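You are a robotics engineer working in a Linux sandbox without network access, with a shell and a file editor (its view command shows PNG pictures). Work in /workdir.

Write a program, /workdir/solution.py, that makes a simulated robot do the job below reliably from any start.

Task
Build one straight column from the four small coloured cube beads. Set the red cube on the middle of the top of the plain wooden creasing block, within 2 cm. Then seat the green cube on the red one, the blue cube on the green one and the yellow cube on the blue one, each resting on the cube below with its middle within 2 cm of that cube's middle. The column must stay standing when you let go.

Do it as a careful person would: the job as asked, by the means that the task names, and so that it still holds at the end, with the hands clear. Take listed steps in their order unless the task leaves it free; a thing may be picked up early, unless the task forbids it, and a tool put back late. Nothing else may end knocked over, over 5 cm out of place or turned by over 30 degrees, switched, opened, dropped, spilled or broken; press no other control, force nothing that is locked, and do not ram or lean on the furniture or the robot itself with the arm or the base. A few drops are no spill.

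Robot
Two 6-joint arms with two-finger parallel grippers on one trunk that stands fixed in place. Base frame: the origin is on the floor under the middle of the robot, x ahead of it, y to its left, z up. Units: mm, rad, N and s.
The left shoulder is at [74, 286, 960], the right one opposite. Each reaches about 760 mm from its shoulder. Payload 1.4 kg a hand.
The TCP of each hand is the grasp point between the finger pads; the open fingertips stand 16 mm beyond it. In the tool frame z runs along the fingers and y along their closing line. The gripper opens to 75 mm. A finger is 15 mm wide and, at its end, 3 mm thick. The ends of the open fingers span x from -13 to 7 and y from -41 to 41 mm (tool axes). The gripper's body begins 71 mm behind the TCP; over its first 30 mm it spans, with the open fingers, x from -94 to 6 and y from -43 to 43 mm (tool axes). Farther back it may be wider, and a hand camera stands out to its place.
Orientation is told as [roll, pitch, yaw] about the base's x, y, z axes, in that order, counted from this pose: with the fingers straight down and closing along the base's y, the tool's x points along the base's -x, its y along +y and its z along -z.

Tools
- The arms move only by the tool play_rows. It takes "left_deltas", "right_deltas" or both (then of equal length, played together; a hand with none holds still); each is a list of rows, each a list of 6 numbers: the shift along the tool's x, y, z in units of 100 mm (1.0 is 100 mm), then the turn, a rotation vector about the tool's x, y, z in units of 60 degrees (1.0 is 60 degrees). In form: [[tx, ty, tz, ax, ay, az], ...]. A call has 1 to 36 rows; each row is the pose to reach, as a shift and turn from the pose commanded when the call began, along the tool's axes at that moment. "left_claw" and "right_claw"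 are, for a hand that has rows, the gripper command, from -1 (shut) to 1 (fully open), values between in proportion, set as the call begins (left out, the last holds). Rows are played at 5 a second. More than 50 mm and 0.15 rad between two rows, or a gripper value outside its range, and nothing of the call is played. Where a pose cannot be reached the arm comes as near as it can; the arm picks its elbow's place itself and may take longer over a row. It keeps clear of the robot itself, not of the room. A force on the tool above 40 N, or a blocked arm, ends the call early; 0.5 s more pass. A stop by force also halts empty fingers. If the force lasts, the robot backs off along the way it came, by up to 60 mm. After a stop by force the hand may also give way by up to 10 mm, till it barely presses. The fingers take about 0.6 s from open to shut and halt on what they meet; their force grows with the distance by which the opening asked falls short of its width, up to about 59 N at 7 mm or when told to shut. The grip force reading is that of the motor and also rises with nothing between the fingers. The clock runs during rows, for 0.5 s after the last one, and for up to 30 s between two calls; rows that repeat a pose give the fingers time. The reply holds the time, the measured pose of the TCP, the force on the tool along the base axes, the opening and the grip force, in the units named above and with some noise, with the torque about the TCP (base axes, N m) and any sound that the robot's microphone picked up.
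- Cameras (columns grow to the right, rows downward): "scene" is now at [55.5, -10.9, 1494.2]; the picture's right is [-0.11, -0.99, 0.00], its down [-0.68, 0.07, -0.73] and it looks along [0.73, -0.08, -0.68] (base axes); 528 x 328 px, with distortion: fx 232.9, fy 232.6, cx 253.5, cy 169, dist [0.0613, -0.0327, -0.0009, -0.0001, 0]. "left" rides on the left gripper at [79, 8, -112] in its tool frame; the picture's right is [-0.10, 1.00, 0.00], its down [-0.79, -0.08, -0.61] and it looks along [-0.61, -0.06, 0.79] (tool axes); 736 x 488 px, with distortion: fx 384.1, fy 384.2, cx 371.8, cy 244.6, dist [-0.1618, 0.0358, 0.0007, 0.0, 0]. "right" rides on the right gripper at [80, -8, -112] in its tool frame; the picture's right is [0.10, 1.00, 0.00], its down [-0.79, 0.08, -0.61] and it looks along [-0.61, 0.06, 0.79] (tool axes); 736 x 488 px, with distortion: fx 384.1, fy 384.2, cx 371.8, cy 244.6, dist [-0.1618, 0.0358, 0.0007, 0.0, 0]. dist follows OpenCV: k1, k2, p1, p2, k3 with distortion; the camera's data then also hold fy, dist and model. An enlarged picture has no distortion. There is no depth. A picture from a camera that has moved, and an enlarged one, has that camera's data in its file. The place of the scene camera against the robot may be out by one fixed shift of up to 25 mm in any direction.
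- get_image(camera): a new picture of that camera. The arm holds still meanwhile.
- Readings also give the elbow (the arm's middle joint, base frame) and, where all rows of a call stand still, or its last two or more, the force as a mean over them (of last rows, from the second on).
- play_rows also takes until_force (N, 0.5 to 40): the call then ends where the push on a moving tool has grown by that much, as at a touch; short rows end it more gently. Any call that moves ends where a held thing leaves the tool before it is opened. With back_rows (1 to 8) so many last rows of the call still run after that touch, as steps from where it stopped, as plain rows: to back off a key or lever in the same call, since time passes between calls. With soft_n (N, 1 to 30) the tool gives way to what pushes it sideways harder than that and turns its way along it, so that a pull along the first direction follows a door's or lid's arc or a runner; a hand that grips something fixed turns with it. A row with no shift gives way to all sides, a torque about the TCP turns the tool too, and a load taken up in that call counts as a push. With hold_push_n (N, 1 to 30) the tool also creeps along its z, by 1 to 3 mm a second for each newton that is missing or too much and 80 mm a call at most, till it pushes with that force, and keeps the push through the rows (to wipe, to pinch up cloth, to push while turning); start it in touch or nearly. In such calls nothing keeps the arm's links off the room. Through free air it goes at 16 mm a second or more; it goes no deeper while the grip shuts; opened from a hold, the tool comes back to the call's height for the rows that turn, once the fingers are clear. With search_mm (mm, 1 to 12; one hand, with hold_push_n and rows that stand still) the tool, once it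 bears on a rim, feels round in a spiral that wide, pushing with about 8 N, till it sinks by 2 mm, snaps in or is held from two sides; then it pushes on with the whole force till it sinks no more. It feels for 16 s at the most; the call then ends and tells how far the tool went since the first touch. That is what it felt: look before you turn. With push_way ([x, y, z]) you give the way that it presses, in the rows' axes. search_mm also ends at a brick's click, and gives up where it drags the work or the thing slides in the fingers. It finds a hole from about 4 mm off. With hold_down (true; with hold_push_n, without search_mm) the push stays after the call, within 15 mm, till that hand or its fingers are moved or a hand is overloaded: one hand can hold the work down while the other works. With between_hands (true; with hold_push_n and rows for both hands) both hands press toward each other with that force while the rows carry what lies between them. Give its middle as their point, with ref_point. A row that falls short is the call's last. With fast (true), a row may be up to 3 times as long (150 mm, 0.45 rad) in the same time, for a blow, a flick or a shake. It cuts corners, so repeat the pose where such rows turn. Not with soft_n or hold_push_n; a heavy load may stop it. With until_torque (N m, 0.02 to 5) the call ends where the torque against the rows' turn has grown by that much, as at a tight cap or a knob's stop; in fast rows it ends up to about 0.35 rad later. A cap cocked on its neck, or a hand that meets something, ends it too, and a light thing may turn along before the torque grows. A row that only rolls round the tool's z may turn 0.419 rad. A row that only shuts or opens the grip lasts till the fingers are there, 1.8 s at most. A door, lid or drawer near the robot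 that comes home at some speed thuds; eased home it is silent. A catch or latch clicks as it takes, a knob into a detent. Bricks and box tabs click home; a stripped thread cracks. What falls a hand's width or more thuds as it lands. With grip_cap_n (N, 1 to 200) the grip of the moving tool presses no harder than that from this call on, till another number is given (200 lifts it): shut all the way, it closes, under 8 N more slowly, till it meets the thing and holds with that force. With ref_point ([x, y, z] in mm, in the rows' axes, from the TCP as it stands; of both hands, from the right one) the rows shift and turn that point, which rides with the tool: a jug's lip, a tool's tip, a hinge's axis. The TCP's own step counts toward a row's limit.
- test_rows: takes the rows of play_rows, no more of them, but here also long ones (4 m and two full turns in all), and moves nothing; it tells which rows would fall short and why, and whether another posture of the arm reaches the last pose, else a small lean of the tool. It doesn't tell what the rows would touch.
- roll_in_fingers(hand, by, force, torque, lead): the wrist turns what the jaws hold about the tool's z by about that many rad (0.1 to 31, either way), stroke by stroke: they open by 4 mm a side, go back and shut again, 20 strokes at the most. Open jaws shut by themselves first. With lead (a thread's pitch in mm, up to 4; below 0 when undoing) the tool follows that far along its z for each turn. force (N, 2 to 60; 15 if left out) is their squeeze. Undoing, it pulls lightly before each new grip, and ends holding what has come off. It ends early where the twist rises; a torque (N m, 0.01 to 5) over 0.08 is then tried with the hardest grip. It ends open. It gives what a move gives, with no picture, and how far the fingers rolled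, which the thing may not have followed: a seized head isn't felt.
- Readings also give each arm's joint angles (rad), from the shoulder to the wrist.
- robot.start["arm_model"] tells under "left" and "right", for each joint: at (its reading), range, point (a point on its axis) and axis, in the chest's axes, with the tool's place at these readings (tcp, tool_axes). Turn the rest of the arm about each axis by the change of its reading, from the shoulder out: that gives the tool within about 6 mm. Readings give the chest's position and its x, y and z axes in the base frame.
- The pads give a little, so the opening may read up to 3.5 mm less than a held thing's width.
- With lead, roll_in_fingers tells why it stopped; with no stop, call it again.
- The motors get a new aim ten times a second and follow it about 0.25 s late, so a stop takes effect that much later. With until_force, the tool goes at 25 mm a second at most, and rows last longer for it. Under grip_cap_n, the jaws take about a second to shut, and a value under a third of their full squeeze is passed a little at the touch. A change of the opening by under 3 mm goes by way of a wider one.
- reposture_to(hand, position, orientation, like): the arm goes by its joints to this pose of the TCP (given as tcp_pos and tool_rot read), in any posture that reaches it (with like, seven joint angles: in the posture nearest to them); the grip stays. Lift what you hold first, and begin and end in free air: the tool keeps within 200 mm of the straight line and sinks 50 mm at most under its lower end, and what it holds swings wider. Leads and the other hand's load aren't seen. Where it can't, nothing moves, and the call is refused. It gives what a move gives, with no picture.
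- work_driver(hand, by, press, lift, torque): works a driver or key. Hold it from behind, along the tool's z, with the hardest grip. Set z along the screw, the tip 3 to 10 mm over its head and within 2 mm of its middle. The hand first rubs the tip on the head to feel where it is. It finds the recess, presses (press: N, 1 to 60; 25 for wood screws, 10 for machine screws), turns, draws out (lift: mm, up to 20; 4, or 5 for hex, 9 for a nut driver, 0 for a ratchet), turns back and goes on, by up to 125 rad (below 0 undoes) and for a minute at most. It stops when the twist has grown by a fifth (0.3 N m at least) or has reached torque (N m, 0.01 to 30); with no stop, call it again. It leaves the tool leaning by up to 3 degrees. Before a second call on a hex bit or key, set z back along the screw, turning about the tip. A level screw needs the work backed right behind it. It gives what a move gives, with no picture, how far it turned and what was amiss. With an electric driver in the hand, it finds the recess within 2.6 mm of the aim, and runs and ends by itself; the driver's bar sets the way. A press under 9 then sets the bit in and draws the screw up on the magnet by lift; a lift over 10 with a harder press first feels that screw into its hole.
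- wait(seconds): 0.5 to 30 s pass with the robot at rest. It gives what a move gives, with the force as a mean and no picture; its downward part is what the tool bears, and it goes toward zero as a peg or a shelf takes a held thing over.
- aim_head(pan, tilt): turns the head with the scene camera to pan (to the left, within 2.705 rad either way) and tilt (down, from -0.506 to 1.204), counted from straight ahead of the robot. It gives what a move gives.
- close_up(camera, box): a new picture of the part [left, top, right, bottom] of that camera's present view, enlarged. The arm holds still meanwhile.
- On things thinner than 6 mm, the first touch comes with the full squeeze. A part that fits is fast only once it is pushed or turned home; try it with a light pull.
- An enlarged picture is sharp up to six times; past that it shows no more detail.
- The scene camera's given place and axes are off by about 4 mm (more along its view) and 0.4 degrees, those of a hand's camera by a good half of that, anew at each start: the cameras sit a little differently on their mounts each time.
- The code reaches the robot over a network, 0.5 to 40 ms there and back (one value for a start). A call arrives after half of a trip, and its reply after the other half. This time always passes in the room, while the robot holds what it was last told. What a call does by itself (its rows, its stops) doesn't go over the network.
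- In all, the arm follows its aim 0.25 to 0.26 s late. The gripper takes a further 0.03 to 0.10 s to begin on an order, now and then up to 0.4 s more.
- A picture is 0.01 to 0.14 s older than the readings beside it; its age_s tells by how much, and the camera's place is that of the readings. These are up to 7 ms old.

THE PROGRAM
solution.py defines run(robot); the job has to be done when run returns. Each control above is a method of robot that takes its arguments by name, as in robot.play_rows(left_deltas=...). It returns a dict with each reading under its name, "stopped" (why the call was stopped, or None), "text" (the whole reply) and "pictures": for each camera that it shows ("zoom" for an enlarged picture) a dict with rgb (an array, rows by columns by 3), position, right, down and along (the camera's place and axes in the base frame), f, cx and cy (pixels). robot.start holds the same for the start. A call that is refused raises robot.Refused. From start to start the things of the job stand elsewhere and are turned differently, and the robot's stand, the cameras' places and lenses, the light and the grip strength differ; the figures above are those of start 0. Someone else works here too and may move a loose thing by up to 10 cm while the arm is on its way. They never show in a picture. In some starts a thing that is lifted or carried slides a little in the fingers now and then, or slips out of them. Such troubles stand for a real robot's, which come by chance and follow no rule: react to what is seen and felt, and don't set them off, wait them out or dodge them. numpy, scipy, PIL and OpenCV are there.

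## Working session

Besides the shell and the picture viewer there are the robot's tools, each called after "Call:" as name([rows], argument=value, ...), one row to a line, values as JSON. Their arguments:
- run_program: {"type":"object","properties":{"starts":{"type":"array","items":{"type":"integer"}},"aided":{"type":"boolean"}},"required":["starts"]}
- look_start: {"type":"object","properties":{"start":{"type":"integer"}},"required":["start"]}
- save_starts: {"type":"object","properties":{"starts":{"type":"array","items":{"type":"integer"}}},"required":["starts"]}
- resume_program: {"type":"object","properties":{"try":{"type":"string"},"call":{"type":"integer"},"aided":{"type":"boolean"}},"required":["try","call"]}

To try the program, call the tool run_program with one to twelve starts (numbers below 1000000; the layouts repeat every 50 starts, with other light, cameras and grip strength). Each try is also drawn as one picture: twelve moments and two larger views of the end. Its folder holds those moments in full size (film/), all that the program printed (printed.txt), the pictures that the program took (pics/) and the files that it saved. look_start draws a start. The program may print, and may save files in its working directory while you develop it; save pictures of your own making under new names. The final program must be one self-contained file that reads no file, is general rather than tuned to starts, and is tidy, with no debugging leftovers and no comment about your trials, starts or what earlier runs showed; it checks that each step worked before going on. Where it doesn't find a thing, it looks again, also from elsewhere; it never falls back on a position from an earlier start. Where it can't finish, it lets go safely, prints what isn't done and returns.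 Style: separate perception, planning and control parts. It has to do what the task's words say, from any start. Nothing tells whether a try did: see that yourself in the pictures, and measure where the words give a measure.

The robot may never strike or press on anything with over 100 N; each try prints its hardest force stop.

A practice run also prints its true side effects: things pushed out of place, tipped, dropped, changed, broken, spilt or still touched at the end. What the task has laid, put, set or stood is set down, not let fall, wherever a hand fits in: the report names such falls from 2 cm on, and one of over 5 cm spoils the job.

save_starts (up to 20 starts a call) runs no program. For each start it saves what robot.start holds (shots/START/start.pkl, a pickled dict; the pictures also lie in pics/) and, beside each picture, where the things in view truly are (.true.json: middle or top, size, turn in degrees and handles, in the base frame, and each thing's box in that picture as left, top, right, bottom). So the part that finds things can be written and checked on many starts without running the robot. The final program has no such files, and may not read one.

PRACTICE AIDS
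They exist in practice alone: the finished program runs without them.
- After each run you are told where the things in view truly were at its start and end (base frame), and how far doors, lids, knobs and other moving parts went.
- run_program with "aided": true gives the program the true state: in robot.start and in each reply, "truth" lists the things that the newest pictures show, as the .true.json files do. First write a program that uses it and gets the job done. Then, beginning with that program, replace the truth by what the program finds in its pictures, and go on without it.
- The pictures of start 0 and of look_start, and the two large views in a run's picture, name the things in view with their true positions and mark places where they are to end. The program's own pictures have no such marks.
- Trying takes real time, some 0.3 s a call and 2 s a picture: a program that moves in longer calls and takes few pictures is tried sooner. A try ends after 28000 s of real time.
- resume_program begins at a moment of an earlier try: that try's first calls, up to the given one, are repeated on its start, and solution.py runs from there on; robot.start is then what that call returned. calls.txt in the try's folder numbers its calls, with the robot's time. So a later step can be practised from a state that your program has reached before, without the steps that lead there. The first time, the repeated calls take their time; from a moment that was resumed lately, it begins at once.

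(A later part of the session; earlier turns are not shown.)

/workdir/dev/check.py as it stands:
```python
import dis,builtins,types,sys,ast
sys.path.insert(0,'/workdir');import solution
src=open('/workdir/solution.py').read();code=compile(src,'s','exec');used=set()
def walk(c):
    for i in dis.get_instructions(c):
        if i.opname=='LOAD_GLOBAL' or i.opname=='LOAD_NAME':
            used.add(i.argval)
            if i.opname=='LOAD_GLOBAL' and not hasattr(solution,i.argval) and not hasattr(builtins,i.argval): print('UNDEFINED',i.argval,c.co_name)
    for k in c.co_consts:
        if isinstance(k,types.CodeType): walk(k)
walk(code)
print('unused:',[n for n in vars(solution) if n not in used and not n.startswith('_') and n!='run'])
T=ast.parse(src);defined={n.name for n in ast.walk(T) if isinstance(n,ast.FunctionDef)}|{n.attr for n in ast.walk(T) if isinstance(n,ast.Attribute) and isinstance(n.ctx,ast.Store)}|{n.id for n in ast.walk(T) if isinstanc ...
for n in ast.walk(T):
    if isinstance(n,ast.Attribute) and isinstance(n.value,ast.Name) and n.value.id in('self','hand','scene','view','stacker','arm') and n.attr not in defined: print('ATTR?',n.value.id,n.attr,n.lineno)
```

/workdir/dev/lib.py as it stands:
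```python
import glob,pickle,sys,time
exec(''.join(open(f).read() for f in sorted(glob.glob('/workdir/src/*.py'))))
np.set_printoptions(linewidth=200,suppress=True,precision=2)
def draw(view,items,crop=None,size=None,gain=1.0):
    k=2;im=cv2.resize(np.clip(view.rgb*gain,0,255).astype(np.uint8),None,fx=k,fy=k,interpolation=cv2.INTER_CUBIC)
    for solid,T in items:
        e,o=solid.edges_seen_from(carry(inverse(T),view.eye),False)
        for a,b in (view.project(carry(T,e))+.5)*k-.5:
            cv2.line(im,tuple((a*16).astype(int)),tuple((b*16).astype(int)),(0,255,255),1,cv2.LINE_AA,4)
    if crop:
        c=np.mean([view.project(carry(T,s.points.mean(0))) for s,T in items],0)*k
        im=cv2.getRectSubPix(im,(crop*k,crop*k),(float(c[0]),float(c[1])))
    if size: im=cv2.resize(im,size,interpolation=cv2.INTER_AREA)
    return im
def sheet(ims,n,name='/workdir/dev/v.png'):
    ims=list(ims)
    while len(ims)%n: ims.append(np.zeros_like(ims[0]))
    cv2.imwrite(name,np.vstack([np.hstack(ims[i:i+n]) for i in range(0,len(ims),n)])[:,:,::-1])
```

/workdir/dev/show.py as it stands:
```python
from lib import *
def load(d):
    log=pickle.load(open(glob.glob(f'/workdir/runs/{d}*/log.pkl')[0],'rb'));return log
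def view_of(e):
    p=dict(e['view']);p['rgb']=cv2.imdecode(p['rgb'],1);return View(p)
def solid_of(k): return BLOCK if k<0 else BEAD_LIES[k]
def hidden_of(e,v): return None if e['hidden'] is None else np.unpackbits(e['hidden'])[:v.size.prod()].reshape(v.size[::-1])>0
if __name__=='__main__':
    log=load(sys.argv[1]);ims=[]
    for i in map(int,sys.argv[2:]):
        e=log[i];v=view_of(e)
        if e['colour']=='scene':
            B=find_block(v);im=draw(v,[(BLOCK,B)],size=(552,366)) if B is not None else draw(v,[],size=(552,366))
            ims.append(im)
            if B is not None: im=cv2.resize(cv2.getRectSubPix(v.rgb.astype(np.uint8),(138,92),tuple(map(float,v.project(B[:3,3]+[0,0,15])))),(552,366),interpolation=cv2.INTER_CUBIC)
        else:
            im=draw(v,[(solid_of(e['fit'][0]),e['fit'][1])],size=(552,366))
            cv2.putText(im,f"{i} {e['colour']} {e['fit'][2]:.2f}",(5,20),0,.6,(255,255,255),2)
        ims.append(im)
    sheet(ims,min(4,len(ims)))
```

```bash
cd /workdir && python3 dev/sum.py 026 | cut -c1-250; python3 dev/an9.py 026 | tail -4 | cut -c1-250; grep -E "SURVEY" runs/026_start83/trace.txt | cut -c1-170 | sed -n 2,10p
```

```text
== 026_start51
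   red l c1.1 r342 l32 sw-32 sk-0 off[-9, -12, 4] | pick 5 [0.2 0.4 0.6] g11.7 | seat 5 [-0.7 0.2 1. ]->[ 0.3 -0.9 0.2] 
   green l c0.5 r503 l24 sw9 sk-0 off[-10, -19, 5] | pick 5 [0. 0.3 0.5] g11.3 | seat 17 [0.7 0.8 1. ]->[-0.9 0.7 1.4] 
   blue l c0.9 r526 l23 sw41 sk-0 off[-12, -22, 7] | pick 4 [-0.6 -0.9 0.6] g11.6 | seat 9 [-0.6 -0.3 0.6]->[ 0.4 -0.9 0.7] 
   yellow l c5.0 r508 l23 sw49 sk-0 off[-8, -15, 4] | pick 8 [ 0.9 -1.6 -0.4] g11.9 | seat 6 [ 0.2 -0.2 0.2]->[0.3 0.7 0.1] 
== 026_start54
   !Setback: nothing red of the right shape is where it was seen. #1r.41 #2r.34
   !Setback: nothing red of the right shape is where it was seen. #4r.57 #5r.45
   red r c3.8 r568 l48 sw39 sk-0 off[-20, -14, -8] | pick 10 [-0.5 1. -0.6] g11.6 | seat 7 [-0.9 -0.3 0.3]->[-2.1 0.1 0.4] #23w.62 #25w.41 #27w.39 #28w.38 #29w.47
   green l c0.5 r459 l26 sw3 sk-0 off[-20, -24, 7] | pick 5 [ 0.2 -0.3 1.1] g11.4 | seat 10 [ 0.3 -0.6 1.9]->[0.5 2. 2.5] #62r.69 #72r.64 #74r.62 #75g.63 #76r.68
   blue l c0.8 r508 l24 sw31 sk-0 off[-26, -29, 10] | pick 5 [-0.3 -0.9 0.9] g11.2 | seat 8 [0.1 1.3 0.5]->[0.2 1.4 1.4] 
   yellow l c0.9 r566 l32 sw-32 sk-0 off[-21, -21, 14] | pick 6 [-0.9 0.3 0.6] g11.4 | seat 10 [ 0.3 -0.7 0.6]->[-0. -1.8 0.4] 
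== 026_start64
   red r c1.3 r593 l40 sw-33 sk-0 off[-13, -5, 1] | pick 6 [-1.2 -1.8 1. ] g11.3 | seat 7 [-1.7 0. -0.1]->[-1.3 0.1 0.3] 
   green r c5.2 r679 l49 sw-8 sk38 off[-15, -1, 1] | pick 15 [-2.3 0.9 -0.6] g16.1 | !STOPPED call 120 stopped in row 5 (right hand): the held thing left the tool; the commanded pose is now the me | SHORT | !Setback: the right arm was stopped: stoppe
   green r c7.5 r705 l53 sw-9 sk8 off[4, -1, 1] | pick 6 [ 0.6 -0.8 1. ] g11.4 | seat 7 [-1.2 0.8 0.3]->[-1.5 0.8 0.2] 
   blue r c1.0 r371 l21 sw44 sk0 off[-11, 1, -2] | pick 6 [-0.1 0. -0.1] g11.2 | seat 5 [-0.9 -0.1 0.1]->[ 0. -0.4 0. ] 
   yellow r c1.1 r543 l31 sw33 sk0 off[-14, 0, 0] | pick 7 [-1.7 1.4 -2.3] g11.6 | seat 5 [-0.8 -0.1 0.5]->[-0.3 -0.1 0.1] 
== 026_start72
   red l c1.4 r454 l33 sw45 sk0 off[-8, -20, -1] | pick 5 [0.4 1.6 1. ] g11.2 | seat 6 [-0.9 -0.1 0.3]->[-0.6 -0. 0.3] 
   green r c8.2 r692 l53 sw19 sk45 off[-11, -2, 5] | pick 12 [-2.2 -1.1 -0.1] g16.2 | seat 8 [0.7 0.3 0.2]->[-0.1 0.7 -0. ] #42g.49 #43g.49 #44g.55 #45g.59
   blue r c0.7 r414 l22 sw-25 sk-0 off[-7, -7, 1] | pick 20 [ 0.6 0.3 -0.7] g11.7 | seat 14 [-1.9 -0.3 0.6]->[-0.2 -2. 0.9] 
   yellow r c5.9 r691 l54 sw17 sk-38 off[-10, -3, 5] | pick 7 [-0.5 0.5 -2.2] g16.0 | seat 5 [0.2 1.4 0.1]->[-0.6 0.1 -0.1] #134y.58 #135y.57 #136y.60 #137y.61 #138y.64 #139y.62
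== 026_start83
   red r c0.7 r369 l28 sw2 sk-0 off[2, 20, 4] | pick 5 [ 0.5 -0.1 1.1] g11.5 | seat 6 [-0.6 -1.1 0.9]->[0.3 0.2 0.7] 
   green r c8.7 r603 l52 sw4 sk30 off[-8, 26, 11] | pick 9 [-0.4 -0.9 1.1] | !STOPPED call 97 stopped in row 3 (right hand): the held thing left the tool; the commanded pose is now the mea | SHORT g0.1 | !Setback: the green bead is not in the fingers
   green l c19.0 r672 l50 sw-28 sk30 off[-11, 14, 7] | (4 steps) !Setback: nothing green of the right shape is where it was seen. #42g.69 #43g.52 #44g.41 #45g.44 #46g.30 #47g.30 #48g.30
   green l c19.8 r671 l50 sw-28 sk30 off[-12, 14, 8] | (3 steps) !Setback: nothing green of the right shape is where it was seen. #53g.58 #54g.51 #55g.29 #56g.29 #57g.30
   green l c21.7 r671 l50 sw-28 sk30 off[-12, 14, 7] | (3 steps) !Setback: nothing green of the right shape is where it was seen. #62g.59 #63g.41 #64g.33 #65g.34 #66g.33
   green l c21.0 r671 l50 sw-28 sk30 off[-12, 14, 8] | (3 steps) !Setback: nothing green of the right shape is where it was seen. #71g.64 #72g.50 #73g.33 #74g.33 #75g.33
   green l c21.2 r671 l54 sw-28 sk30 off[-12, 14, 7] | (2 steps) !Setback: nothing green of the right shape is where it was seen. #79g.65 #80g.61 #81g.38 #82g.41 #83g.38
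   green l c22.9 r671 l54 sw-28 sk30 off[-12, 14, 7] | (3 steps) !Setback: nothing green of the right shape is where it was seen. #88g.56 #89g.45 #90g.13 #91g.15 #92g.22
   green r c25.4 r648 l56 sw-46 sk-22 off[-12, 26, 12] | pick 7 [-1.6 -1.4 0.4] g11.5 | seat 6 [ 0.7 -0.3 -0. ]->[ 0.5 -0.4 0.1] 
   blue r c0.8 r363 l21 sw31 sk-0 off[2, 23, 3] | pick 6 [-0.3 0. -0.3] g11.7 | seat 5 [0.2 0.3 1.5]->[1.5 2.6 1.5] 
   yellow r c0.9 r511 l29 sw-32 sk-0 off[-2, 19, 4] | pick 5 [-0.6 0.9 -1.8] g11.4 | seat 5 [-0.1 0.4 -0.5]->[-1.6 -3.3 0.2] 
== 026_start88
   red r c0.7 r558 l28 sw14 sk-0 off[8, 7, 10] | pick 6 [-0.8 0.7 0.5] g11.8 | seat 6 [0.2 0.1 0.4]->[0.2 0.1 0.6] 
   green r c1.3 r582 l48 sw-25 sk0 off[6, 3, 12] | pick 24 [-0.9 -1.5 -1.9] g11.3 | seat 6 [-0.4 -0.2 -0.1]->[-0.7 -0.3 0.1] 
   blue r c1.0 r463 l23 sw-43 sk-0 off[10, 0, 6] | pick 7 [ 0.4 0.8 -0.2] g11.7 | seat 5 [-1.2 -0.3 0.6]->[ 0.6 -1.2 0.4] 
   yellow r c1.6 r607 l48 sw-39 sk-0 off[6, 0, 11] | pick 11 [0.2 1.1 1.5] g11.7 | seat 6 [-0.9 0.1 0.8]->[-1. 0. 0.4] 
  closing z [-0.8 -0.4 -0.4 -0.3 -0.2 -0.2 -0.1 -0.1 -0.1 -0.1  0.   0.   0.   0.
  0.   0.   0.   0.1  0.1  0.1  0.1  0.1  0.1  0.2  0.4  2.4] xy [0.1 0.1 0.1 0.1 0.1 0.1 0.2 0.2 0.2 0.2 0.2 0.2 0.2 0.3 0.3 0.3 0.3 0.4
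 0.4 0.4 0.4 0.4 0.6 0.8 1.1 1.8] relax z [-1.1 -0.8 -0.6 -0.6 -0.6 -0.4 -0.3 -0.3 -0.   0.  -0.   0.1  0.1  0.1
  0.2  0.4  0.5  0.5  0.5  0.6  0.6  0.8  0.9  1.1  1.3  1.4]
SURVEY#27 block [394.8 -73. ] -70 column 1 [array([397.8, -73.6])] loose {'green': [606.0, -55.0, 746.0], 'blue': [382.0, -158.0, 746.0], 'yellow': [569.0, -382.0, 746.0]
SURVEY#39 block [398.  -71.8] 111 column 1 [array([397.8, -73.6])] loose {'green': [655.0, -46.0, 746.0], 'blue': [382.0, -158.0, 746.0], 'yellow': [569.0, -382.0, 746.0]
SURVEY#49 block [394.8 -73. ] -70 column 1 [array([397.8, -73.6])] loose {'green': [655.0, -46.0, 746.0], 'blue': [382.0, -158.0, 746.0], 'yellow': [569.0, -382.0, 746.0]
SURVEY#58 block [394.9 -72.9] -70 column 1 [array([397.9, -73.6])] loose {'green': [655.0, -46.0, 746.0], 'blue': [382.0, -158.0, 746.0], 'yellow': [569.0, -382.0, 746.0]
SURVEY#67 block [398.  -71.8] 111 column 1 [array([397.9, -73.6])] loose {'green': [655.0, -46.0, 746.0], 'blue': [382.0, -158.0, 746.0], 'yellow': [569.0, -382.0, 746.0]
SURVEY#76 block [395.  -72.9] -70 column 1 [array([397.8, -73.6])] loose {'green': [655.0, -46.0, 746.0], 'blue': [382.0, -158.0, 746.0], 'yellow': [569.0, -382.0, 746.0]
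SURVEY#84 block [395.1 -72.8] -70 column 1 [array([397.8, -73.6])] loose {'green': [655.0, -46.0, 746.0], 'blue': [382.0, -158.0, 746.0], 'yellow': [569.0, -382.0, 746.0]
SURVEY#93 block [394.8 -73. ] -70 column 1 [array([397.9, -73.6])] loose {'green': [655.0, -46.0, 746.0], 'blue': [382.0, -158.0, 746.0], 'yellow': [569.0, -382.0, 746.0]
SURVEY#122 block [398.2 -71.7] 111 column 2 [array([398.6, -74.4])] loose {'blue': [382.0, -158.0, 746.0], 'yellow': [569.0, -382.0, 746.0]}
```

```bash
cd /workdir/dev && rm -f v.png && python3 - <<'E'
from show import *
ims=[]
for d,I in (('026_start54',(1,2,5,25,28,74)),('026_start83',(44,46))):
    log=load(d)
    for i in I:
        e=log[i];v=view_of(e);im=draw(v,[(solid_of(e['fit'][0]),e['fit'][1])],size=(480,318))
        cv2.putText(im,f"{i} {e['colour']} {e['fit'][2]:.2f}",(5,20),0,.6,(255,255,255),2);ims.append(im)
sheet(ims,4)
E
```

```text
(no output)
```

View /workdir/dev/v.png

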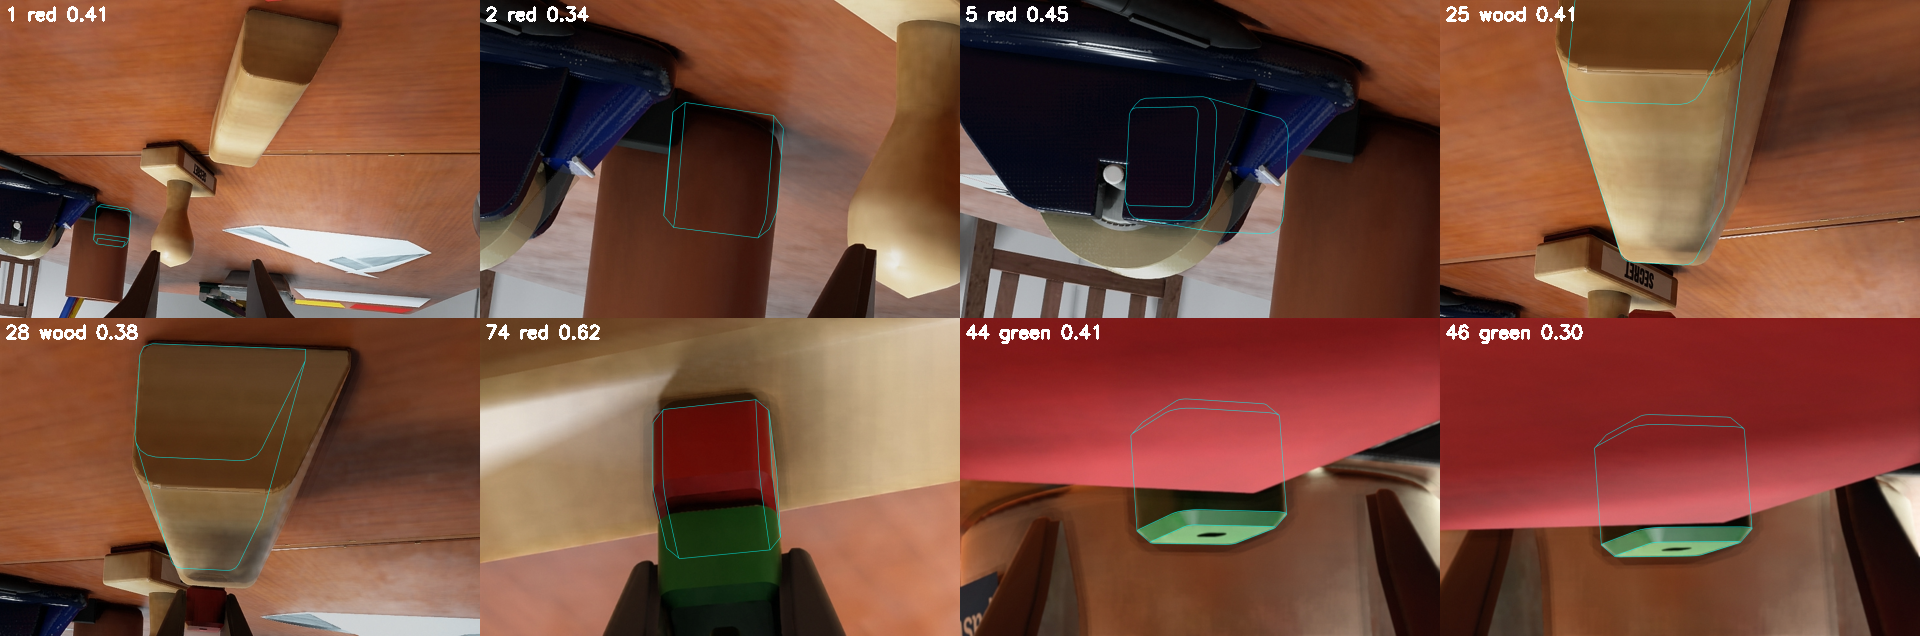

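```bash
cd /workdir && ls && ls dev && wc -l src/*.py && cat src/a_head.py && cat dev/build.sh
```

```text
dev
pics
runs
shots
solution.py
src
start0
a.png
an2.py
an2b.py
an2c.py
an3.py
an4.py
an5.py
an6.py
an7.py
an8.py
an9.py
base.py
beads.png
blockfits.pkl
blocks.png
build.sh
check.py
debug.py
e1.py
e2.py
e3.py
e4.py
e5.py
e6.py
ed.py
lib.py
mk.py
p1.py
p2.py
p3.py
p4.py
p5.py
scenes0.png
scenes20.png
show.py
sum.py
t1.py
t10.py
t11.py
t12.py
t13.py
t14.py
t15.py
t16.py
t17.py
t18.py
t19.py
t2.py
t20.py
t21.py
t3.py
t4.py
t5.py
t6.py
t7.py
t8.py
t9.py
v.png
v2.png
x1.py
x2.py
x3.py
x4.py
x5.py
  165 src/a_head.py
  175 src/b_fit.py
  263 src/c_find.py
  172 src/d_plan.py
  487 src/e_control.py
 1262 total
"""Stack the red, green, blue and yellow beads on the middle of the creasing block.

Perception  finds the beads, the block and the obstacles with the scene camera, and
            measures poses close up by fitting solid models to hand camera pictures.
Planning    chooses the hand, its heading and its lean for each carry.
Control     steers by the hand camera, because the arms are soft and their readings coarse.

Lengths are in mm and angles in rad. A pose is a 4 x 4 matrix. A hand is told by its grip
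frame: the tool's axes, set midway between the lowest corners of the two fingers.
"""
from collections import namedtuple

import cv2
import numpy as np
from scipy import ndimage
from scipy.spatial import ConvexHull, cKDTree
from scipy.spatial.transform import Rotation

ORDER = ("red", "green", "blue", "yellow")
SIDES = ("left", "right")
BEAD_SIZE = 12.0
BLOCK_HEIGHT = 24.0
DESK_HEIGHT = 740.0
WORK_AREA = np.array([(x, y, DESK_HEIGHT) for x in (230.0, 830.0) for y in (-450.0, 390.0)])
FULL_GAP = 75.0
WORKING_GAP = 30.0
FINGERTIP = np.array([6.0, 0.0, 16.0])      # the origin of the grip frame, seen from the TCP
FINGERS_DOWN = np.diag([-1.0, 1.0, -1.0])
UP = np.array([0.0, 0.0, 1.0])


# ============================================================================= geometry

def pose(rotation=None, position=(0.0, 0.0, 0.0)):
    matrix = np.eye(4)
    if rotation is not None:
        matrix[:3, :3] = rotation
    matrix[:3, 3] = position
    return matrix


def inverse(frame):
    return pose(frame[:3, :3].T, -frame[:3, :3].T @ frame[:3, 3])


def carry(frame, points):
    return np.asarray(points, float) @ frame[:3, :3].T + frame[:3, 3]


def shifted(frame, shift):
    return pose(frame[:3, :3], frame[:3, 3] + shift)


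def stacked(frame, height):
    """The same pose, moved along its own z."""
    return shifted(frame, height * frame[:3, 2])


def turn(vector):
    return Rotation.from_rotvec(vector).as_matrix()


def turn_vector(rotation):
    return Rotation.from_matrix(rotation).as_rotvec()


def angle_between(first, second):
    return np.arccos(np.clip((np.sum(first[:3, :3] * second[:3, :3]) - 1) / 2, -1.0, 1.0))


def blend(start, end, part):
    swing = turn_vector(end[:3, :3] @ start[:3, :3].T)
    return pose(turn(part * swing) @ start[:3, :3], start[:3, 3] + part * (end[:3, 3] - start[:3, 3]))


def upright(position, heading):
    return pose(turn(UP * heading), position)


def heading_of(frame):
    return np.arctan2(frame[1, 0], frame[0, 0])


def leaning(lean):
    """The axes of a hand that points down and, by that angle, ahead."""
    return turn([0.0, -lean, 0.0]) @ FINGERS_DOWN


def lean_of(grip):
    """How far a hand points ahead, away from the side of its camera."""
    return np.arctan2(-grip[2, 0], -grip[2, 2])


def wrapped(angle, period=2 * np.pi):
    return (angle + period / 2) % period - period / 2


def unit(vector):
    return vector / np.linalg.norm(vector, axis=-1, keepdims=True)


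class Solid:
    """A body of convex parts, kept as its edges and the normals of the two faces along each."""

    def __init__(self, *parts):
        ends, faces = [], []
        for hull in map(ConvexHull, parts):
            normals = hull.equations[:, :3]
            for index, (corners, neighbours) in enumerate(zip(hull.simplices, hull.neighbors)):
                for k, other in enumerate(neighbours):
                    if other > index and normals[index] @ normals[other] < 0.9999:
                        ends.append(hull.points[np.delete(corners, k)])
                        faces.append(normals[[index, other]])
        self.parts = [np.array(part, float) for part in parts]
        self.points = np.vstack(self.parts)
        self.ends = np.array(ends)
        self.faces = np.array(faces)
        self.sharp = (self.faces[:, 0] * self.faces[:, 1]).sum(axis=1) < 0.8

    def edges_seen_from(self, eye, outline_only):
        """The ends of the edges that show, and for each a direction out of the body."""
        front = np.einsum("efk,ek->ef", self.faces, eye - self.ends[:, 0]) > 0
        outline = front[:, 0] != front[:, 1]
        seen = outline if outline_only else outline | (front[:, 0] & self.sharp)
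        return self.ends[seen], self.faces[seen].sum(axis=1)

    def skin(self, spacing=3.0):
        """Points spread along all edges."""
        counts = np.linalg.norm(self.ends[:, 1] - self.ends[:, 0], axis=1) // spacing + 2
        return np.vstack([np.linspace(a, b, int(n)) for (a, b), n in zip(self.ends, counts)])


def bead_solid(radius=2.0, chamfer=1.2):
    """A cube with rounded upright edges and a chamfer round its top and its bottom."""
    half = BEAD_SIZE / 2
    points = []
    for quarter, centre in enumerate([(1, 1), (-1, 1), (-1, -1), (1, -1)]):
        for angle in (quarter + np.linspace(0, 1, 5)) * np.pi / 2:
            for arc, height in ((radius, half - chamfer), (radius - chamfer, half)):
                x, y = np.multiply(centre, half - radius) + arc * np.array([np.cos(angle), np.sin(angle)])
                points += [(x, y, height), (x, y, -height)]
    return Solid(points)


def block_solid():
    """A bar along x with one sloping flank; the origin is the middle of its flat top."""
    profile = [(20.8, -24.0), (-10.7, -24.0), (-12.5, -23.3), (-13.2, -21.5), (-13.2, -4.5),
               (-12.85, -2.8), (-11.9, -1.3), (-10.4, -0.35), (-8.7, 0.0), (8.7, 0.0),
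               (10.3, -0.3), (11.8, -1.2), (12.8, -2.7), (20.8, -21.5)]
    return Solid([(x, y, z) for x in (-42.5, 42.5) for y, z in profile])


def fingers_solid(gap):
    """The ends of the two fingers, in the grip frame."""
    finger = np.array([(0, 0, 0), (0, 2.6, -0.4), (-11.2, 0, 0), (-11.2, 2.6, -0.4),
                       (0, 0, -40), (0, 9.7, -40), (-52, 0, -40), (-52, 9.7, -40)])
    return Solid(*[(finger + [0, gap / 2, 0]) * [1, side, 1] for side in (-1, 1)])


BEAD = bead_solid()
BEAD_LIES = [BEAD, Solid(BEAD.points[:, [2, 1, 0]]), Solid(BEAD.points[:, [0, 2, 1]])]
DISTANT_BEAD = bead_solid(1.4, 0.01)
BLOCK = block_solid()


#!/bin/bash
cd /workdir
if [ "$1" = final ]; then cat src/*.py > solution.py; else cat src/*.py dev/debug.py > solution.py; fi
python3 dev/check.py
```

```bash
cd /workdir && cat src/b_fit.py
```

```text
# =========================================================================== perception

def camera_pose(picture):
    axes = np.column_stack([picture["right"], picture["down"], picture["along"]])
    return pose(Rotation.from_matrix(axes).as_matrix(), picture["position"])


def lens_matrix(picture):
    return np.array([[picture["f"], 0.0, picture["cx"]],
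                     [0.0, picture.get("fy", picture["f"]), picture["cy"]],
                     [0.0, 0.0, 1.0]])


class View:
    """A picture without distortion, and the pose of the camera that took it."""

    def __init__(self, picture):
        self.camera = camera_pose(picture)
        self.focal = picture["f"]
        self.centre = np.array([picture["cx"], picture["cy"]])
        rgb = picture["rgb"]
        if np.any(picture.get("dist", 0)):
            rgb = cv2.undistort(rgb, lens_matrix(picture), np.asarray(picture["dist"], float))
        self.rgb = rgb.astype(np.float32)
        self.size = np.array(rgb.shape[1::-1])
        self.scores = {}
        self.tones = 16.0 * np.sqrt(self.rgb)

    @property
    def eye(self):
        return self.camera[:3, 3]

    def project(self, points):
        local = carry(inverse(self.camera), points)
        return self.focal * local[..., :2] / np.maximum(local[..., 2:], 1.0) + self.centre

    def ray(self, pixels):
        flat = (np.asarray(pixels, float) - self.centre) / self.focal
        local = np.concatenate([flat, np.ones_like(flat[..., :1])], axis=-1)
        return unit(local) @ self.camera[:3, :3].T

    def at_height(self, pixels, height):
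        ray = self.ray(pixels)
        return self.eye + ray * (height - self.eye[2]) / np.minimum(ray[..., 2:], -1e-3)

    def scale_at(self, point):
        """Pixels for each mm, at that point."""
        return self.focal / max((point - self.eye) @ self.camera[:3, 2], 1.0)

    def holds(self, pixels, margin=0):
        return np.all((pixels >= margin) & (pixels <= self.size - 1 - margin), axis=-1)

    def silhouette(self, solid, frame, grow=0.0):
        """Mask of a solid at a pose, grown by so many mm."""
        mask = np.zeros(self.size[::-1], np.uint8)
        width = int(np.clip(2 * grow * self.scale_at(frame[:3, 3]), 1, 200))
        for part in solid.parts:
            pixels = np.clip(self.project(carry(frame, part)), -1e4, 1e4).astype(np.float32)
            hull = np.round(cv2.convexHull(pixels)).astype(np.int32)
            cv2.fillConvexPoly(mask, hull, 1)
            cv2.polylines(mask, [hull], True, 1, width)
        return mask > 0

    def score(self, colour):
        """An image that is above zero where the picture has that colour."""
        if not self.scores:
            self.scores = colour_scores(self.rgb)
        return self.scores[colour]


def colour_levels(rgb, blur=0.8):
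    """Red over green, green over blue and the brightness of red, all as logarithms."""
    level = np.log(cv2.GaussianBlur(rgb, (0, 0), blur) + 12.0)
    return level[..., 0] - level[..., 1], level[..., 1] - level[..., 2], level[..., 0]


def colour_scores(rgb):
    """Colour classes from ratios between the channels, which shade and exposure leave alone."""
    warm, golden, bright = colour_levels(rgb)
    desk = np.minimum.reduce([warm - 0.15, 1.1 * warm - golden, golden - 0.2 * warm])
    usual = desk > min(0.0, np.percentile(desk[::8, ::8], 95))
    tan = golden - 0.75 * warm
    yellow = golden - 2.0 * np.abs(warm) - 0.33
    return {"red": np.minimum(0.7 * warm - golden - 0.22, warm - 0.22),
            "green": np.minimum(-warm - 0.08, golden - 0.08),
            "blue": np.minimum(-golden - 0.14, 0.1 - 1.2 * golden - warm),
            "yellow": yellow,
            "wood": np.minimum.reduce([tan - np.median(tan[usual]) - 0.09, warm, golden - 0.12, 0.15 - yellow]),
            "dark": 0.3 * (np.median(bright[usual]) - bright - 0.6),
            "desk": desk}


# Glare washes colours out: the lowest scores that still count as a bead's colour from afar.
PALEST = {"red": -0.035, "green": 0.0, "blue": -0.04, "yellow": -0.1}
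Fit = namedtuple("Fit", "solid pose support")


def edge_samples(view, solid, frame, outline_only, spacing):
    """Points along the edges that show, their pixels, and the outward normals in the picture."""
    ends, outward = solid.edges_seen_from(carry(inverse(frame), view.eye), outline_only)
    ends = carry(frame, ends)
    span = np.diff(view.project(ends), axis=1)[:, 0]
    length = np.linalg.norm(span, axis=1)
    counts = np.minimum(np.round(length / spacing), 60).astype(int)
    edge = np.repeat(np.arange(len(ends)), counts)
    part = (np.arange(len(edge)) - np.repeat(np.cumsum(counts) - counts, counts) + 0.5) / counts[edge]
    points = ends[edge, 0] + part[:, None] * (ends[edge, 1] - ends[edge, 0])
    pixels = view.project(points)
    normals = span[edge, ::-1] * [1, -1] / length[edge, None]
    beside = view.project(points + 0.1 * outward[edge] @ frame[:3, :3].T) - pixels
    return points, pixels, normals * np.where((beside * normals).sum(axis=1) < 0, -1, 1)[:, None]


def find_steps(image, pixels, normals, reach, spacing):
    """For each sample, the offset along its normal to the likeliest step in the image, and its strength.

    In a colour score only a fall counts as a step, in a colour picture any change.
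    """
    offsets = np.arange(-np.ceil(reach) - 2, np.ceil(reach) + 3)
    beside = np.linspace(-0.4, 0.4, 3) * spacing
    grid = (pixels[:, None, None] + offsets[None, :, None, None] * normals[:, None, None]
            + beside[None, None, :, None] * (normals[:, ::-1] * [1, -1])[:, None, None])
    grid = grid.reshape(len(pixels), -1, 2).astype(np.float32)
    values = cv2.remap(image, grid, None, cv2.INTER_LINEAR, borderMode=cv2.BORDER_REPLICATE)
    profile = values.reshape(len(pixels), len(offsets), len(beside), -1).mean(axis=2)
    slope = ndimage.gaussian_filter1d(profile, 0.9, axis=1, order=1, mode="nearest")
    strength = np.maximum(-slope[..., 0], 0) if image.ndim == 2 else np.linalg.norm(slope, axis=2)
    before, here, after = strength[:, :-2], strength[:, 1:-1], strength[:, 2:]
    peaks = np.where((here > before) & (here >= after), here, 0)
    best = (peaks * np.exp(-(offsets[1:-1] / reach) ** 2)).argmax(axis=1)
    pick = np.arange(len(pixels)), best
    bend = np.minimum(before[pick] - 2 * here[pick] + after[pick], -1e-9)
    return offsets[best + 1] + np.clip(0.5 * (before[pick] - after[pick]) / bend, -0.5, 0.5), peaks[pick]


def fit_edges(view, solid, frame, prior, spread, reaches, colour=None, hidden=None):
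    """Move a pose until the solid's edges lie on steps in the picture.

    With a colour, the outline is fitted to that colour's border, else all edges to the picture.
    prior and spread (shift, then turn, along the base axes) tell what is known beforehand.
    """
    if colour:
        image, faint = np.clip(view.score(colour), -0.15, 0.15), 0.015
    else:
        image, faint = view.tones, 2.0
    spacing = np.clip(0.7 * view.scale_at(frame[:3, 3]), 3.0, 9.0)
    support = 0.0
    for reach in reaches:
        points, pixels, normals = edge_samples(view, solid, frame, bool(colour), spacing)
        keep = view.holds(pixels, 3)
        if hidden is not None:
            keep[keep] = ~hidden[pixels[keep, 1].astype(int), pixels[keep, 0].astype(int)]
        if keep.sum() < 6:
            return Fit(solid, frame, 0.0)
        points, pixels, normals = points[keep], pixels[keep], normals[keep]
        offsets, strength = find_steps(image, pixels, normals, reach, spacing)
        trust = strength ** 2 / (strength ** 2 + faint ** 2)
        gradient = np.stack([((view.project(points + 0.01 * axis) - pixels) * normals).sum(axis=1)
                             for axis in np.eye(3)], axis=1) / 0.01
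        jacobian = np.hstack([gradient, np.cross(points - frame[:3, 3], gradient)])
        drift = np.r_[prior[:3, 3] - frame[:3, 3], turn_vector(prior[:3, :3] @ frame[:3, :3].T)]
        stiffness = np.asarray(spread, float) ** -2
        noise = max(0.3 * reach, 0.8)
        step = np.zeros(6)
        for tolerance in (4 * noise, 2 * noise, noise, noise):
            weight = trust / (1 + ((offsets - jacobian @ step) / tolerance) ** 2) / (2 * noise) ** 2
            step = np.linalg.solve(jacobian.T @ (weight[:, None] * jacobian) + np.diag(stiffness),
                                   jacobian.T @ (weight * offsets) + stiffness * drift)
        frame = pose(turn(step[3:]) @ frame[:3, :3], frame[:3, 3] + step[:3])
        support = float(np.mean(trust * np.exp(-0.5 * ((offsets - jacobian @ step) / (1.5 * noise)) ** 2)))
    return Fit(solid, frame, support)
```

```bash
cd /workdir && cat src/c_find.py
```

```text
def slide_onto_colour(view, solid, frame, colour, hidden, reach):
    """Shift a pose across the line of sight, by up to reach mm, to where that colour fills its outline."""
    shrink = 4
    inside = cv2.resize(view.silhouette(solid, frame).astype(np.float32), None, fx=1 / shrink, fy=1 / shrink)
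    if inside.sum() < 4:
        return frame
    scale = view.scale_at(frame[:3, 3])
    rim = cv2.dilate(inside, np.ones((9, 9))) - inside
    evidence = np.clip(view.score(colour), -0.08, 0.08) * ~hidden
    evidence = cv2.resize(evidence.astype(np.float32), inside.shape[::-1], interpolation=cv2.INTER_AREA)
    margin = int(reach * scale / shrink) + 1
    match = cv2.matchTemplate(np.pad(evidence, margin), inside - rim, cv2.TM_CCORR)
    rows, columns = np.indices(match.shape) - margin
    match = (match - match.min()) * (1 - 0.1 * (rows ** 2 + columns ** 2) / margin ** 2)
    best = np.unravel_index(match.argmax(), match.shape)
    return shifted(frame, view.camera[:3, :2] @ [columns[best], rows[best]] * shrink / scale)


def fit_solid(view, colour, guesses, shift, tilt, swivel, hidden):
    """The best fit from several (solid, pose) guesses, each good to about shift, tilt and swivel."""
    spread = [shift, shift, shift, tilt, tilt, swivel]

    def polish(solid, start, guess):
        fit = fit_edges(view, solid, start, guess, spread, [7, 5, 3, 2.5, 2.5], None, hidden)
        shown = view.silhouette(solid, fit.pose) & ~hidden
        coloured = (view.score(colour)[shown] > -0.03).mean() if shown.any() else 0.0
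        return fit._replace(support=fit.support * min(1.0, 0.25 + 2.0 * coloured)), guess

    tries = []
    for solid, guess in guesses:
        slid = slide_onto_colour(view, solid, guess, colour, hidden, 3 * shift)
        outlined = fit_edges(view, solid, slid, guess, spread, [22, 14, 8, 5], colour, hidden).pose
        tries += [polish(solid, start, guess) for start in (guess, slid, outlined)]
    # A fit may have caught a chamfer's edge for the outline, so it is tried nearer and farther too.
    fit, guess = max(tries, key=lambda attempt: attempt[0].support)
    sight = fit.pose[:3, 3] - view.eye
    tries += [polish(fit.solid, shifted(fit.pose, part * sight), guess) for part in (-0.05, -0.025, 0.025)]
    return max((fit for fit, _ in tries), key=lambda fit: fit.support)


def fit_fingertips(view, grip, gap):
    """Where the fingers really show, given the grip frame that the camera's data suggest."""
    fingers = fingers_solid(gap)
    spread = [4.0, 4.0, 4.0, 0.002, 0.002, 0.002]
    rough = fit_edges(view, fingers, grip, grip, spread, [50, 30, 15, 8, 5], "dark")
    hidden = np.zeros(view.size[::-1], bool)
    hidden[int(view.project(carry(rough.pose, [0, 0, -22]))[1]):] = True
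    return fit_edges(view, fingers, rough.pose, grip, spread, [5, 4, 3, 2.5, 2.5], None, hidden)


def stitch(pictures, focal=900.0):
    """Join enlarged pictures of a camera at rest into one picture."""
    spans = focal * np.array([[(np.array(corner) - [p["cx"], p["cy"]]) / p["f"]
                               for corner in ((0, 0), np.array(p["rgb"].shape[1::-1]) - 1)] for p in pictures])
    low, high = spans[:, 0].min(axis=0), spans[:, 1].max(axis=0)
    size = tuple((high - low).astype(int))
    rgb = np.zeros((size[1], size[0], 3), np.uint8)
    for picture in pictures:
        k = focal / picture["f"]
        warp = np.array([[k, 0, -low[0] - k * picture["cx"]], [0, k, -low[1] - k * picture["cy"]]])
        cv2.warpAffine(picture["rgb"], warp, size, dst=rgb, borderMode=cv2.BORDER_TRANSPARENT)
    return dict(pictures[0], rgb=rgb, f=focal, cx=-low[0], cy=-low[1])


def in_work_area(point, margin=40.0):
    low, high = WORK_AREA.min(axis=0) - margin, WORK_AREA.max(axis=0) + margin
    return bool(np.all((point[:2] > low[:2]) & (point[:2] < high[:2])))


def spot_beads(view, colour):
    """The patches that could be the bead of that colour, as (quality, pixel)."""
    tinted = view.score(colour) > PALEST[colour]
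    coloured = cv2.morphologyEx(tinted.astype(np.uint8), cv2.MORPH_OPEN, np.ones((4, 4)))
    coloured = cv2.dilate(coloured, np.ones((3, 3))) & tinted
    count, labels, stats, centres = cv2.connectedComponentsWithStats(coloured)
    ground = ((view.score("desk") > -0.15) | (view.score("wood") > 0)) & (view.score("dark") < 0.05)
    found = []
    for index in range(1, count):
        point = view.at_height(centres[index], DESK_HEIGHT + BEAD_SIZE / 2)
        side = BEAD_SIZE * view.scale_at(point)
        fill = stats[index, 4] / (side ** 2 * np.abs(view.ray(centres[index])).sum())
        sized = 0.15 < fill < 1.8 and stats[index, 2:4].max() < 2.2 * side
        if not (sized and in_work_area(point) and view.holds(centres[index], side)):
            continue
        patch = (labels == index).astype(np.uint8)
        near, far = (cv2.dilate(patch, np.ones((int(k * side) | 1,) * 2)) > 0 for k in (0.6, 1.6))
        contrast = view.score(colour)[patch > 0].mean() - np.median(view.score(colour)[far & ~near])
        quality = min(fill, 1 / fill) * min(contrast / 0.25, 1.0) ** 2 * ground[far & ~near].mean() ** 2
        found.append((quality, centres[index]))
    return found


def fit_on_plane(view, solid, starts, reaches):
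    """The best of several fits in which the solid stays upright and at its height."""
    spread = [5.0, 5.0, 0.01, 1e-4, 1e-4, 0.2]
    return max((fit_edges(view, solid, start, start, spread, reaches) for start in starts),
               key=lambda fit: fit.support)


def settle_bead(view, pixel, height):
    """The pose of a distant bead that shows at that pixel and has its middle at that height."""
    point = view.at_height(pixel, height)
    starts = [upright(point, heading) for heading in np.radians(np.arange(0, 90, 15))]
    return fit_on_plane(view, DISTANT_BEAD, starts, [2.5, 2, 1.5]).pose


def find_block(view, cell=2.0):
    """The pose of the creasing block, or None: the best bar of wood colour, then fitted by its edges."""
    low, high = WORK_AREA.min(axis=0), WORK_AREA.max(axis=0)
    grid = np.stack(np.meshgrid(np.arange(low[0], high[0], cell), np.arange(low[1], high[1], cell),
                                [DESK_HEIGHT + BLOCK_HEIGHT / 2], indexing="ij"), axis=-1)[:, :, 0]
    wood = cv2.remap(np.clip(view.score("wood") / 0.05, -1, 1), view.project(grid).astype(np.float32),
                     None, cv2.INTER_LINEAR)
    x, y = np.meshgrid(*[np.arange(-60, 61, cell)] * 2, indexing="ij")
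    headings = np.radians(np.arange(0, 180, 10))
    answers = []
    for heading in headings:
        along, across = x * np.cos(heading) + y * np.sin(heading), y * np.cos(heading) - x * np.sin(heading)
        beyond = np.maximum(np.abs(along) - 43, np.abs(across) - 17)
        bar, rim = beyond < 0, (beyond > 4) & (beyond < 14)
        answers.append(cv2.filter2D(wood, -1, bar / bar.sum() - rim / rim.sum()))
    answers = np.array(answers)
    best, best_merit = None, 0.0
    for _ in range(3):
        k, i, j = np.unravel_index(answers.argmax(), answers.shape)
        starts = [upright(grid[i, j], headings[k] + flip) @ pose(None, [along, -3.0, BLOCK_HEIGHT / 2])
                  for flip in (0, np.pi) for along in range(-15, 16, 5)]
        fit = fit_on_plane(view, BLOCK, starts, [7, 5, 3, 2, 2])
        merit = fit.support * answers[k, i, j]
        if merit > max(best_merit, 0.5):
            best, best_merit = fit.pose, merit
        answers[:, np.linalg.norm(grid - grid[i, j], axis=-1) < 40] = 0
    return best


def split_desk(view):
    """Masks of the bare desk top, which is smooth and of the desk's colour, and of what stands on it."""
    warm, golden, bright = colour_levels(view.rgb, 1.0)
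    channels = np.dstack([warm, golden, 0.35 * bright])
    slope = np.sqrt((cv2.Sobel(channels, -1, 1, 0) ** 2 + cv2.Sobel(channels, -1, 0, 1) ** 2).sum(axis=2)) / 8
    smooth = cv2.morphologyEx((slope < 0.04).astype(np.uint8), cv2.MORPH_OPEN, np.ones((3, 3)))
    count, labels, stats, _ = cv2.connectedComponentsWithStats(smooth, connectivity=4)
    panels = [labels == index for index in range(1, count) if stats[index, 4] > 15000]
    panels = [panel for panel in panels if (view.score("desk")[panel] > 0).mean() > 0.5]
    brightest = max((np.median(bright[panel]) for panel in panels), default=0.0)
    bare, top = np.zeros_like(smooth), np.zeros_like(smooth)
    for panel in panels:
        if np.median(bright[panel]) > brightest - 0.6:
            bare[panel] = 1
            cv2.fillConvexPoly(top, cv2.convexHull(cv2.findNonZero(panel.astype(np.uint8))), 1)
    clutter = cv2.morphologyEx(1 - bare, cv2.MORPH_OPEN, cv2.getStructuringElement(cv2.MORPH_ELLIPSE, (13, 13)))
    top = cv2.morphologyEx(top, cv2.MORPH_CLOSE, np.ones((21, 21)))
    return (top > 0) & (clutter == 0), (cv2.erode(top, np.ones((7, 7))) > 0) & (clutter > 0)


def ink_pad(view):
    """Mask of the open ink pad, which is told by its wide red cushion in a dark case."""
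    wide = np.ones((31, 31))
    red = (view.score("red") > 0).astype(np.uint8)
    case = cv2.morphologyEx(cv2.dilate(red | (view.score("dark") > 0), np.ones((9, 9))), cv2.MORPH_OPEN, wide)
    labels = cv2.connectedComponents(case)[1]
    return np.isin(labels, labels[cv2.erode(red, wide) > 0])


def map_desk(view, known=(), cell=5.0):
    """Points that fill all that may stand on the desk besides the known things, and points on bare desk.

    Seen from one place, a thing may reach as high as its outline lets it; the ink pad is known to be flat.
    """
    bare, clutter = split_desk(view)
    flat = ink_pad(view)
    unknown = clutter & ~flat
    for solid, frame in known:
        unknown &= ~view.silhouette(solid, frame, grow=7.0)
    unknown = cv2.morphologyEx(unknown.astype(np.uint8), cv2.MORPH_OPEN, np.ones((7, 7))) > 0
    low, high = WORK_AREA.min(axis=0) - 40, WORK_AREA.max(axis=0) + 40
    heights = np.arange(0, 125, cell)
    grid = np.stack(np.meshgrid(np.arange(low[0], high[0], cell), np.arange(low[1], high[1], cell),
                                DESK_HEIGHT + heights, indexing="ij"), axis=-1)
    pixels = np.round(view.project(grid)).astype(int)
    column, row = np.moveaxis(np.clip(pixels, 0, view.size - 1), -1, 0)
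    shown = view.holds(pixels[:, :, :1])
    # A thing may be wider than its foot, so the outline is widened before it is followed upward.
    outline = unknown | ~(bare | clutter)
    widened = cv2.dilate(outline.astype(np.uint8), np.ones((7, 7))) > 0
    founded = (cv2.dilate(unknown.astype(np.uint8), np.ones((7, 7))) > 0)[row, column][:, :, :1]
    filled = founded & np.logical_and.accumulate(widened[row, column], axis=2) & outline[row, column]
    filled |= np.logical_and.accumulate(flat[row, column], axis=2) & (heights < 16.0)
    return grid[filled & shown], grid[:, :, 0][(bare[row, column] & shown)[:, :, 0]]


def resting_height(view, pixel, block):
    """How high the middle of a loose bead lies: on the block or on the desk."""
    height = block[2, 3] + BEAD_SIZE / 2
    along, across, _ = np.abs(carry(inverse(block), view.at_height(pixel, height)))
    return height if along < 43.0 and across < 11.0 else DESK_HEIGHT + BEAD_SIZE / 2


def find_column(view, block, patches, most):
    """The poses of the beads, so many at most, that stand in their order on the middle of the block.

    Only the top bead shows well from above; those under it count as standing unless they show elsewhere.
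    """
    column = []
    for level, colour in enumerate(ORDER[:most]):
        place = stacked(block, (level + 0.5) * BEAD_SIZE)[:3, 3]
        for quality, pixel in sorted(patches[colour], key=lambda patch: -patch[0]):
            point = view.at_height(pixel, place[2])
            if quality > 0.3 and np.linalg.norm(point - place) < 13.0:
                column = [pose(block[:3, :3], point - UP * BEAD_SIZE * k) for k in range(level, -1, -1)]
                break
        if any(quality > 0.5 for quality, _ in patches[colour]):
            break
    return column


def likeliest(view, patches, doubted):
    """The pixel of the best patch, or None; a place where the bead was sought in vain counts less."""
    best, best_quality = None, 0.3
    for quality, pixel in patches:
        point = view.at_height(pixel, DESK_HEIGHT + BEAD_SIZE / 2)
        quality *= 0.75 ** sum(np.linalg.norm(point[:2] - place[:2]) < 15.0 for place in doubted)
        if quality > best_quality:
            best, best_quality = pixel, quality
    return best


class Scene:
    """The block, the column on it, the loose beads and all else on the desk, from a distant view."""

    def __init__(self, view, block, most, doubted):
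        self.block = block
        patches = {colour: spot_beads(view, colour) for colour in ORDER}
        self.column = find_column(view, block, patches, most)
        self.loose = {}
        for colour in ORDER[len(self.column):]:
            self.add_bead(view, colour, likeliest(view, patches[colour], doubted[colour]))
        beads = self.column + list(self.loose.values())
        self.clutter, _ = map_desk(view, [(BLOCK, block)] + [(BEAD, bead) for bead in beads])

    def add_bead(self, view, colour, pixel):
        if pixel is not None:
            self.loose[colour] = settle_bead(view, pixel, resting_height(view, pixel, self.block))
        return self.loose.get(colour)

    def seat(self):
        """Where the next bead of the column belongs."""
        return stacked(self.column[-1], BEAD_SIZE) if self.column else stacked(self.block, BEAD_SIZE / 2)

    def in_the_way(self):
        """The colours of the beads that lie where the next one belongs."""
        seat = self.seat()[:3, 3]
        return [colour for colour, bead in self.loose.items() if colour != ORDER[len(self.column)]
                and np.linalg.norm(bead[:2, 3] - seat[:2]) < 28.0 and bead[2, 3] > seat[2] - BEAD_SIZE / 2]

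    def obstacles(self, without, with_block=True):
        """A search tree of points on everything but the bead of that colour."""
        bodies = [(BEAD, bead) for colour, bead in self.loose.items() if colour != without]
        if with_block:
            bodies += [(BLOCK, self.block)] + [(BEAD, bead) for bead in self.column]
        return cKDTree(np.vstack([self.clutter] + [carry(frame, solid.skin()) for solid, frame in bodies]))
```

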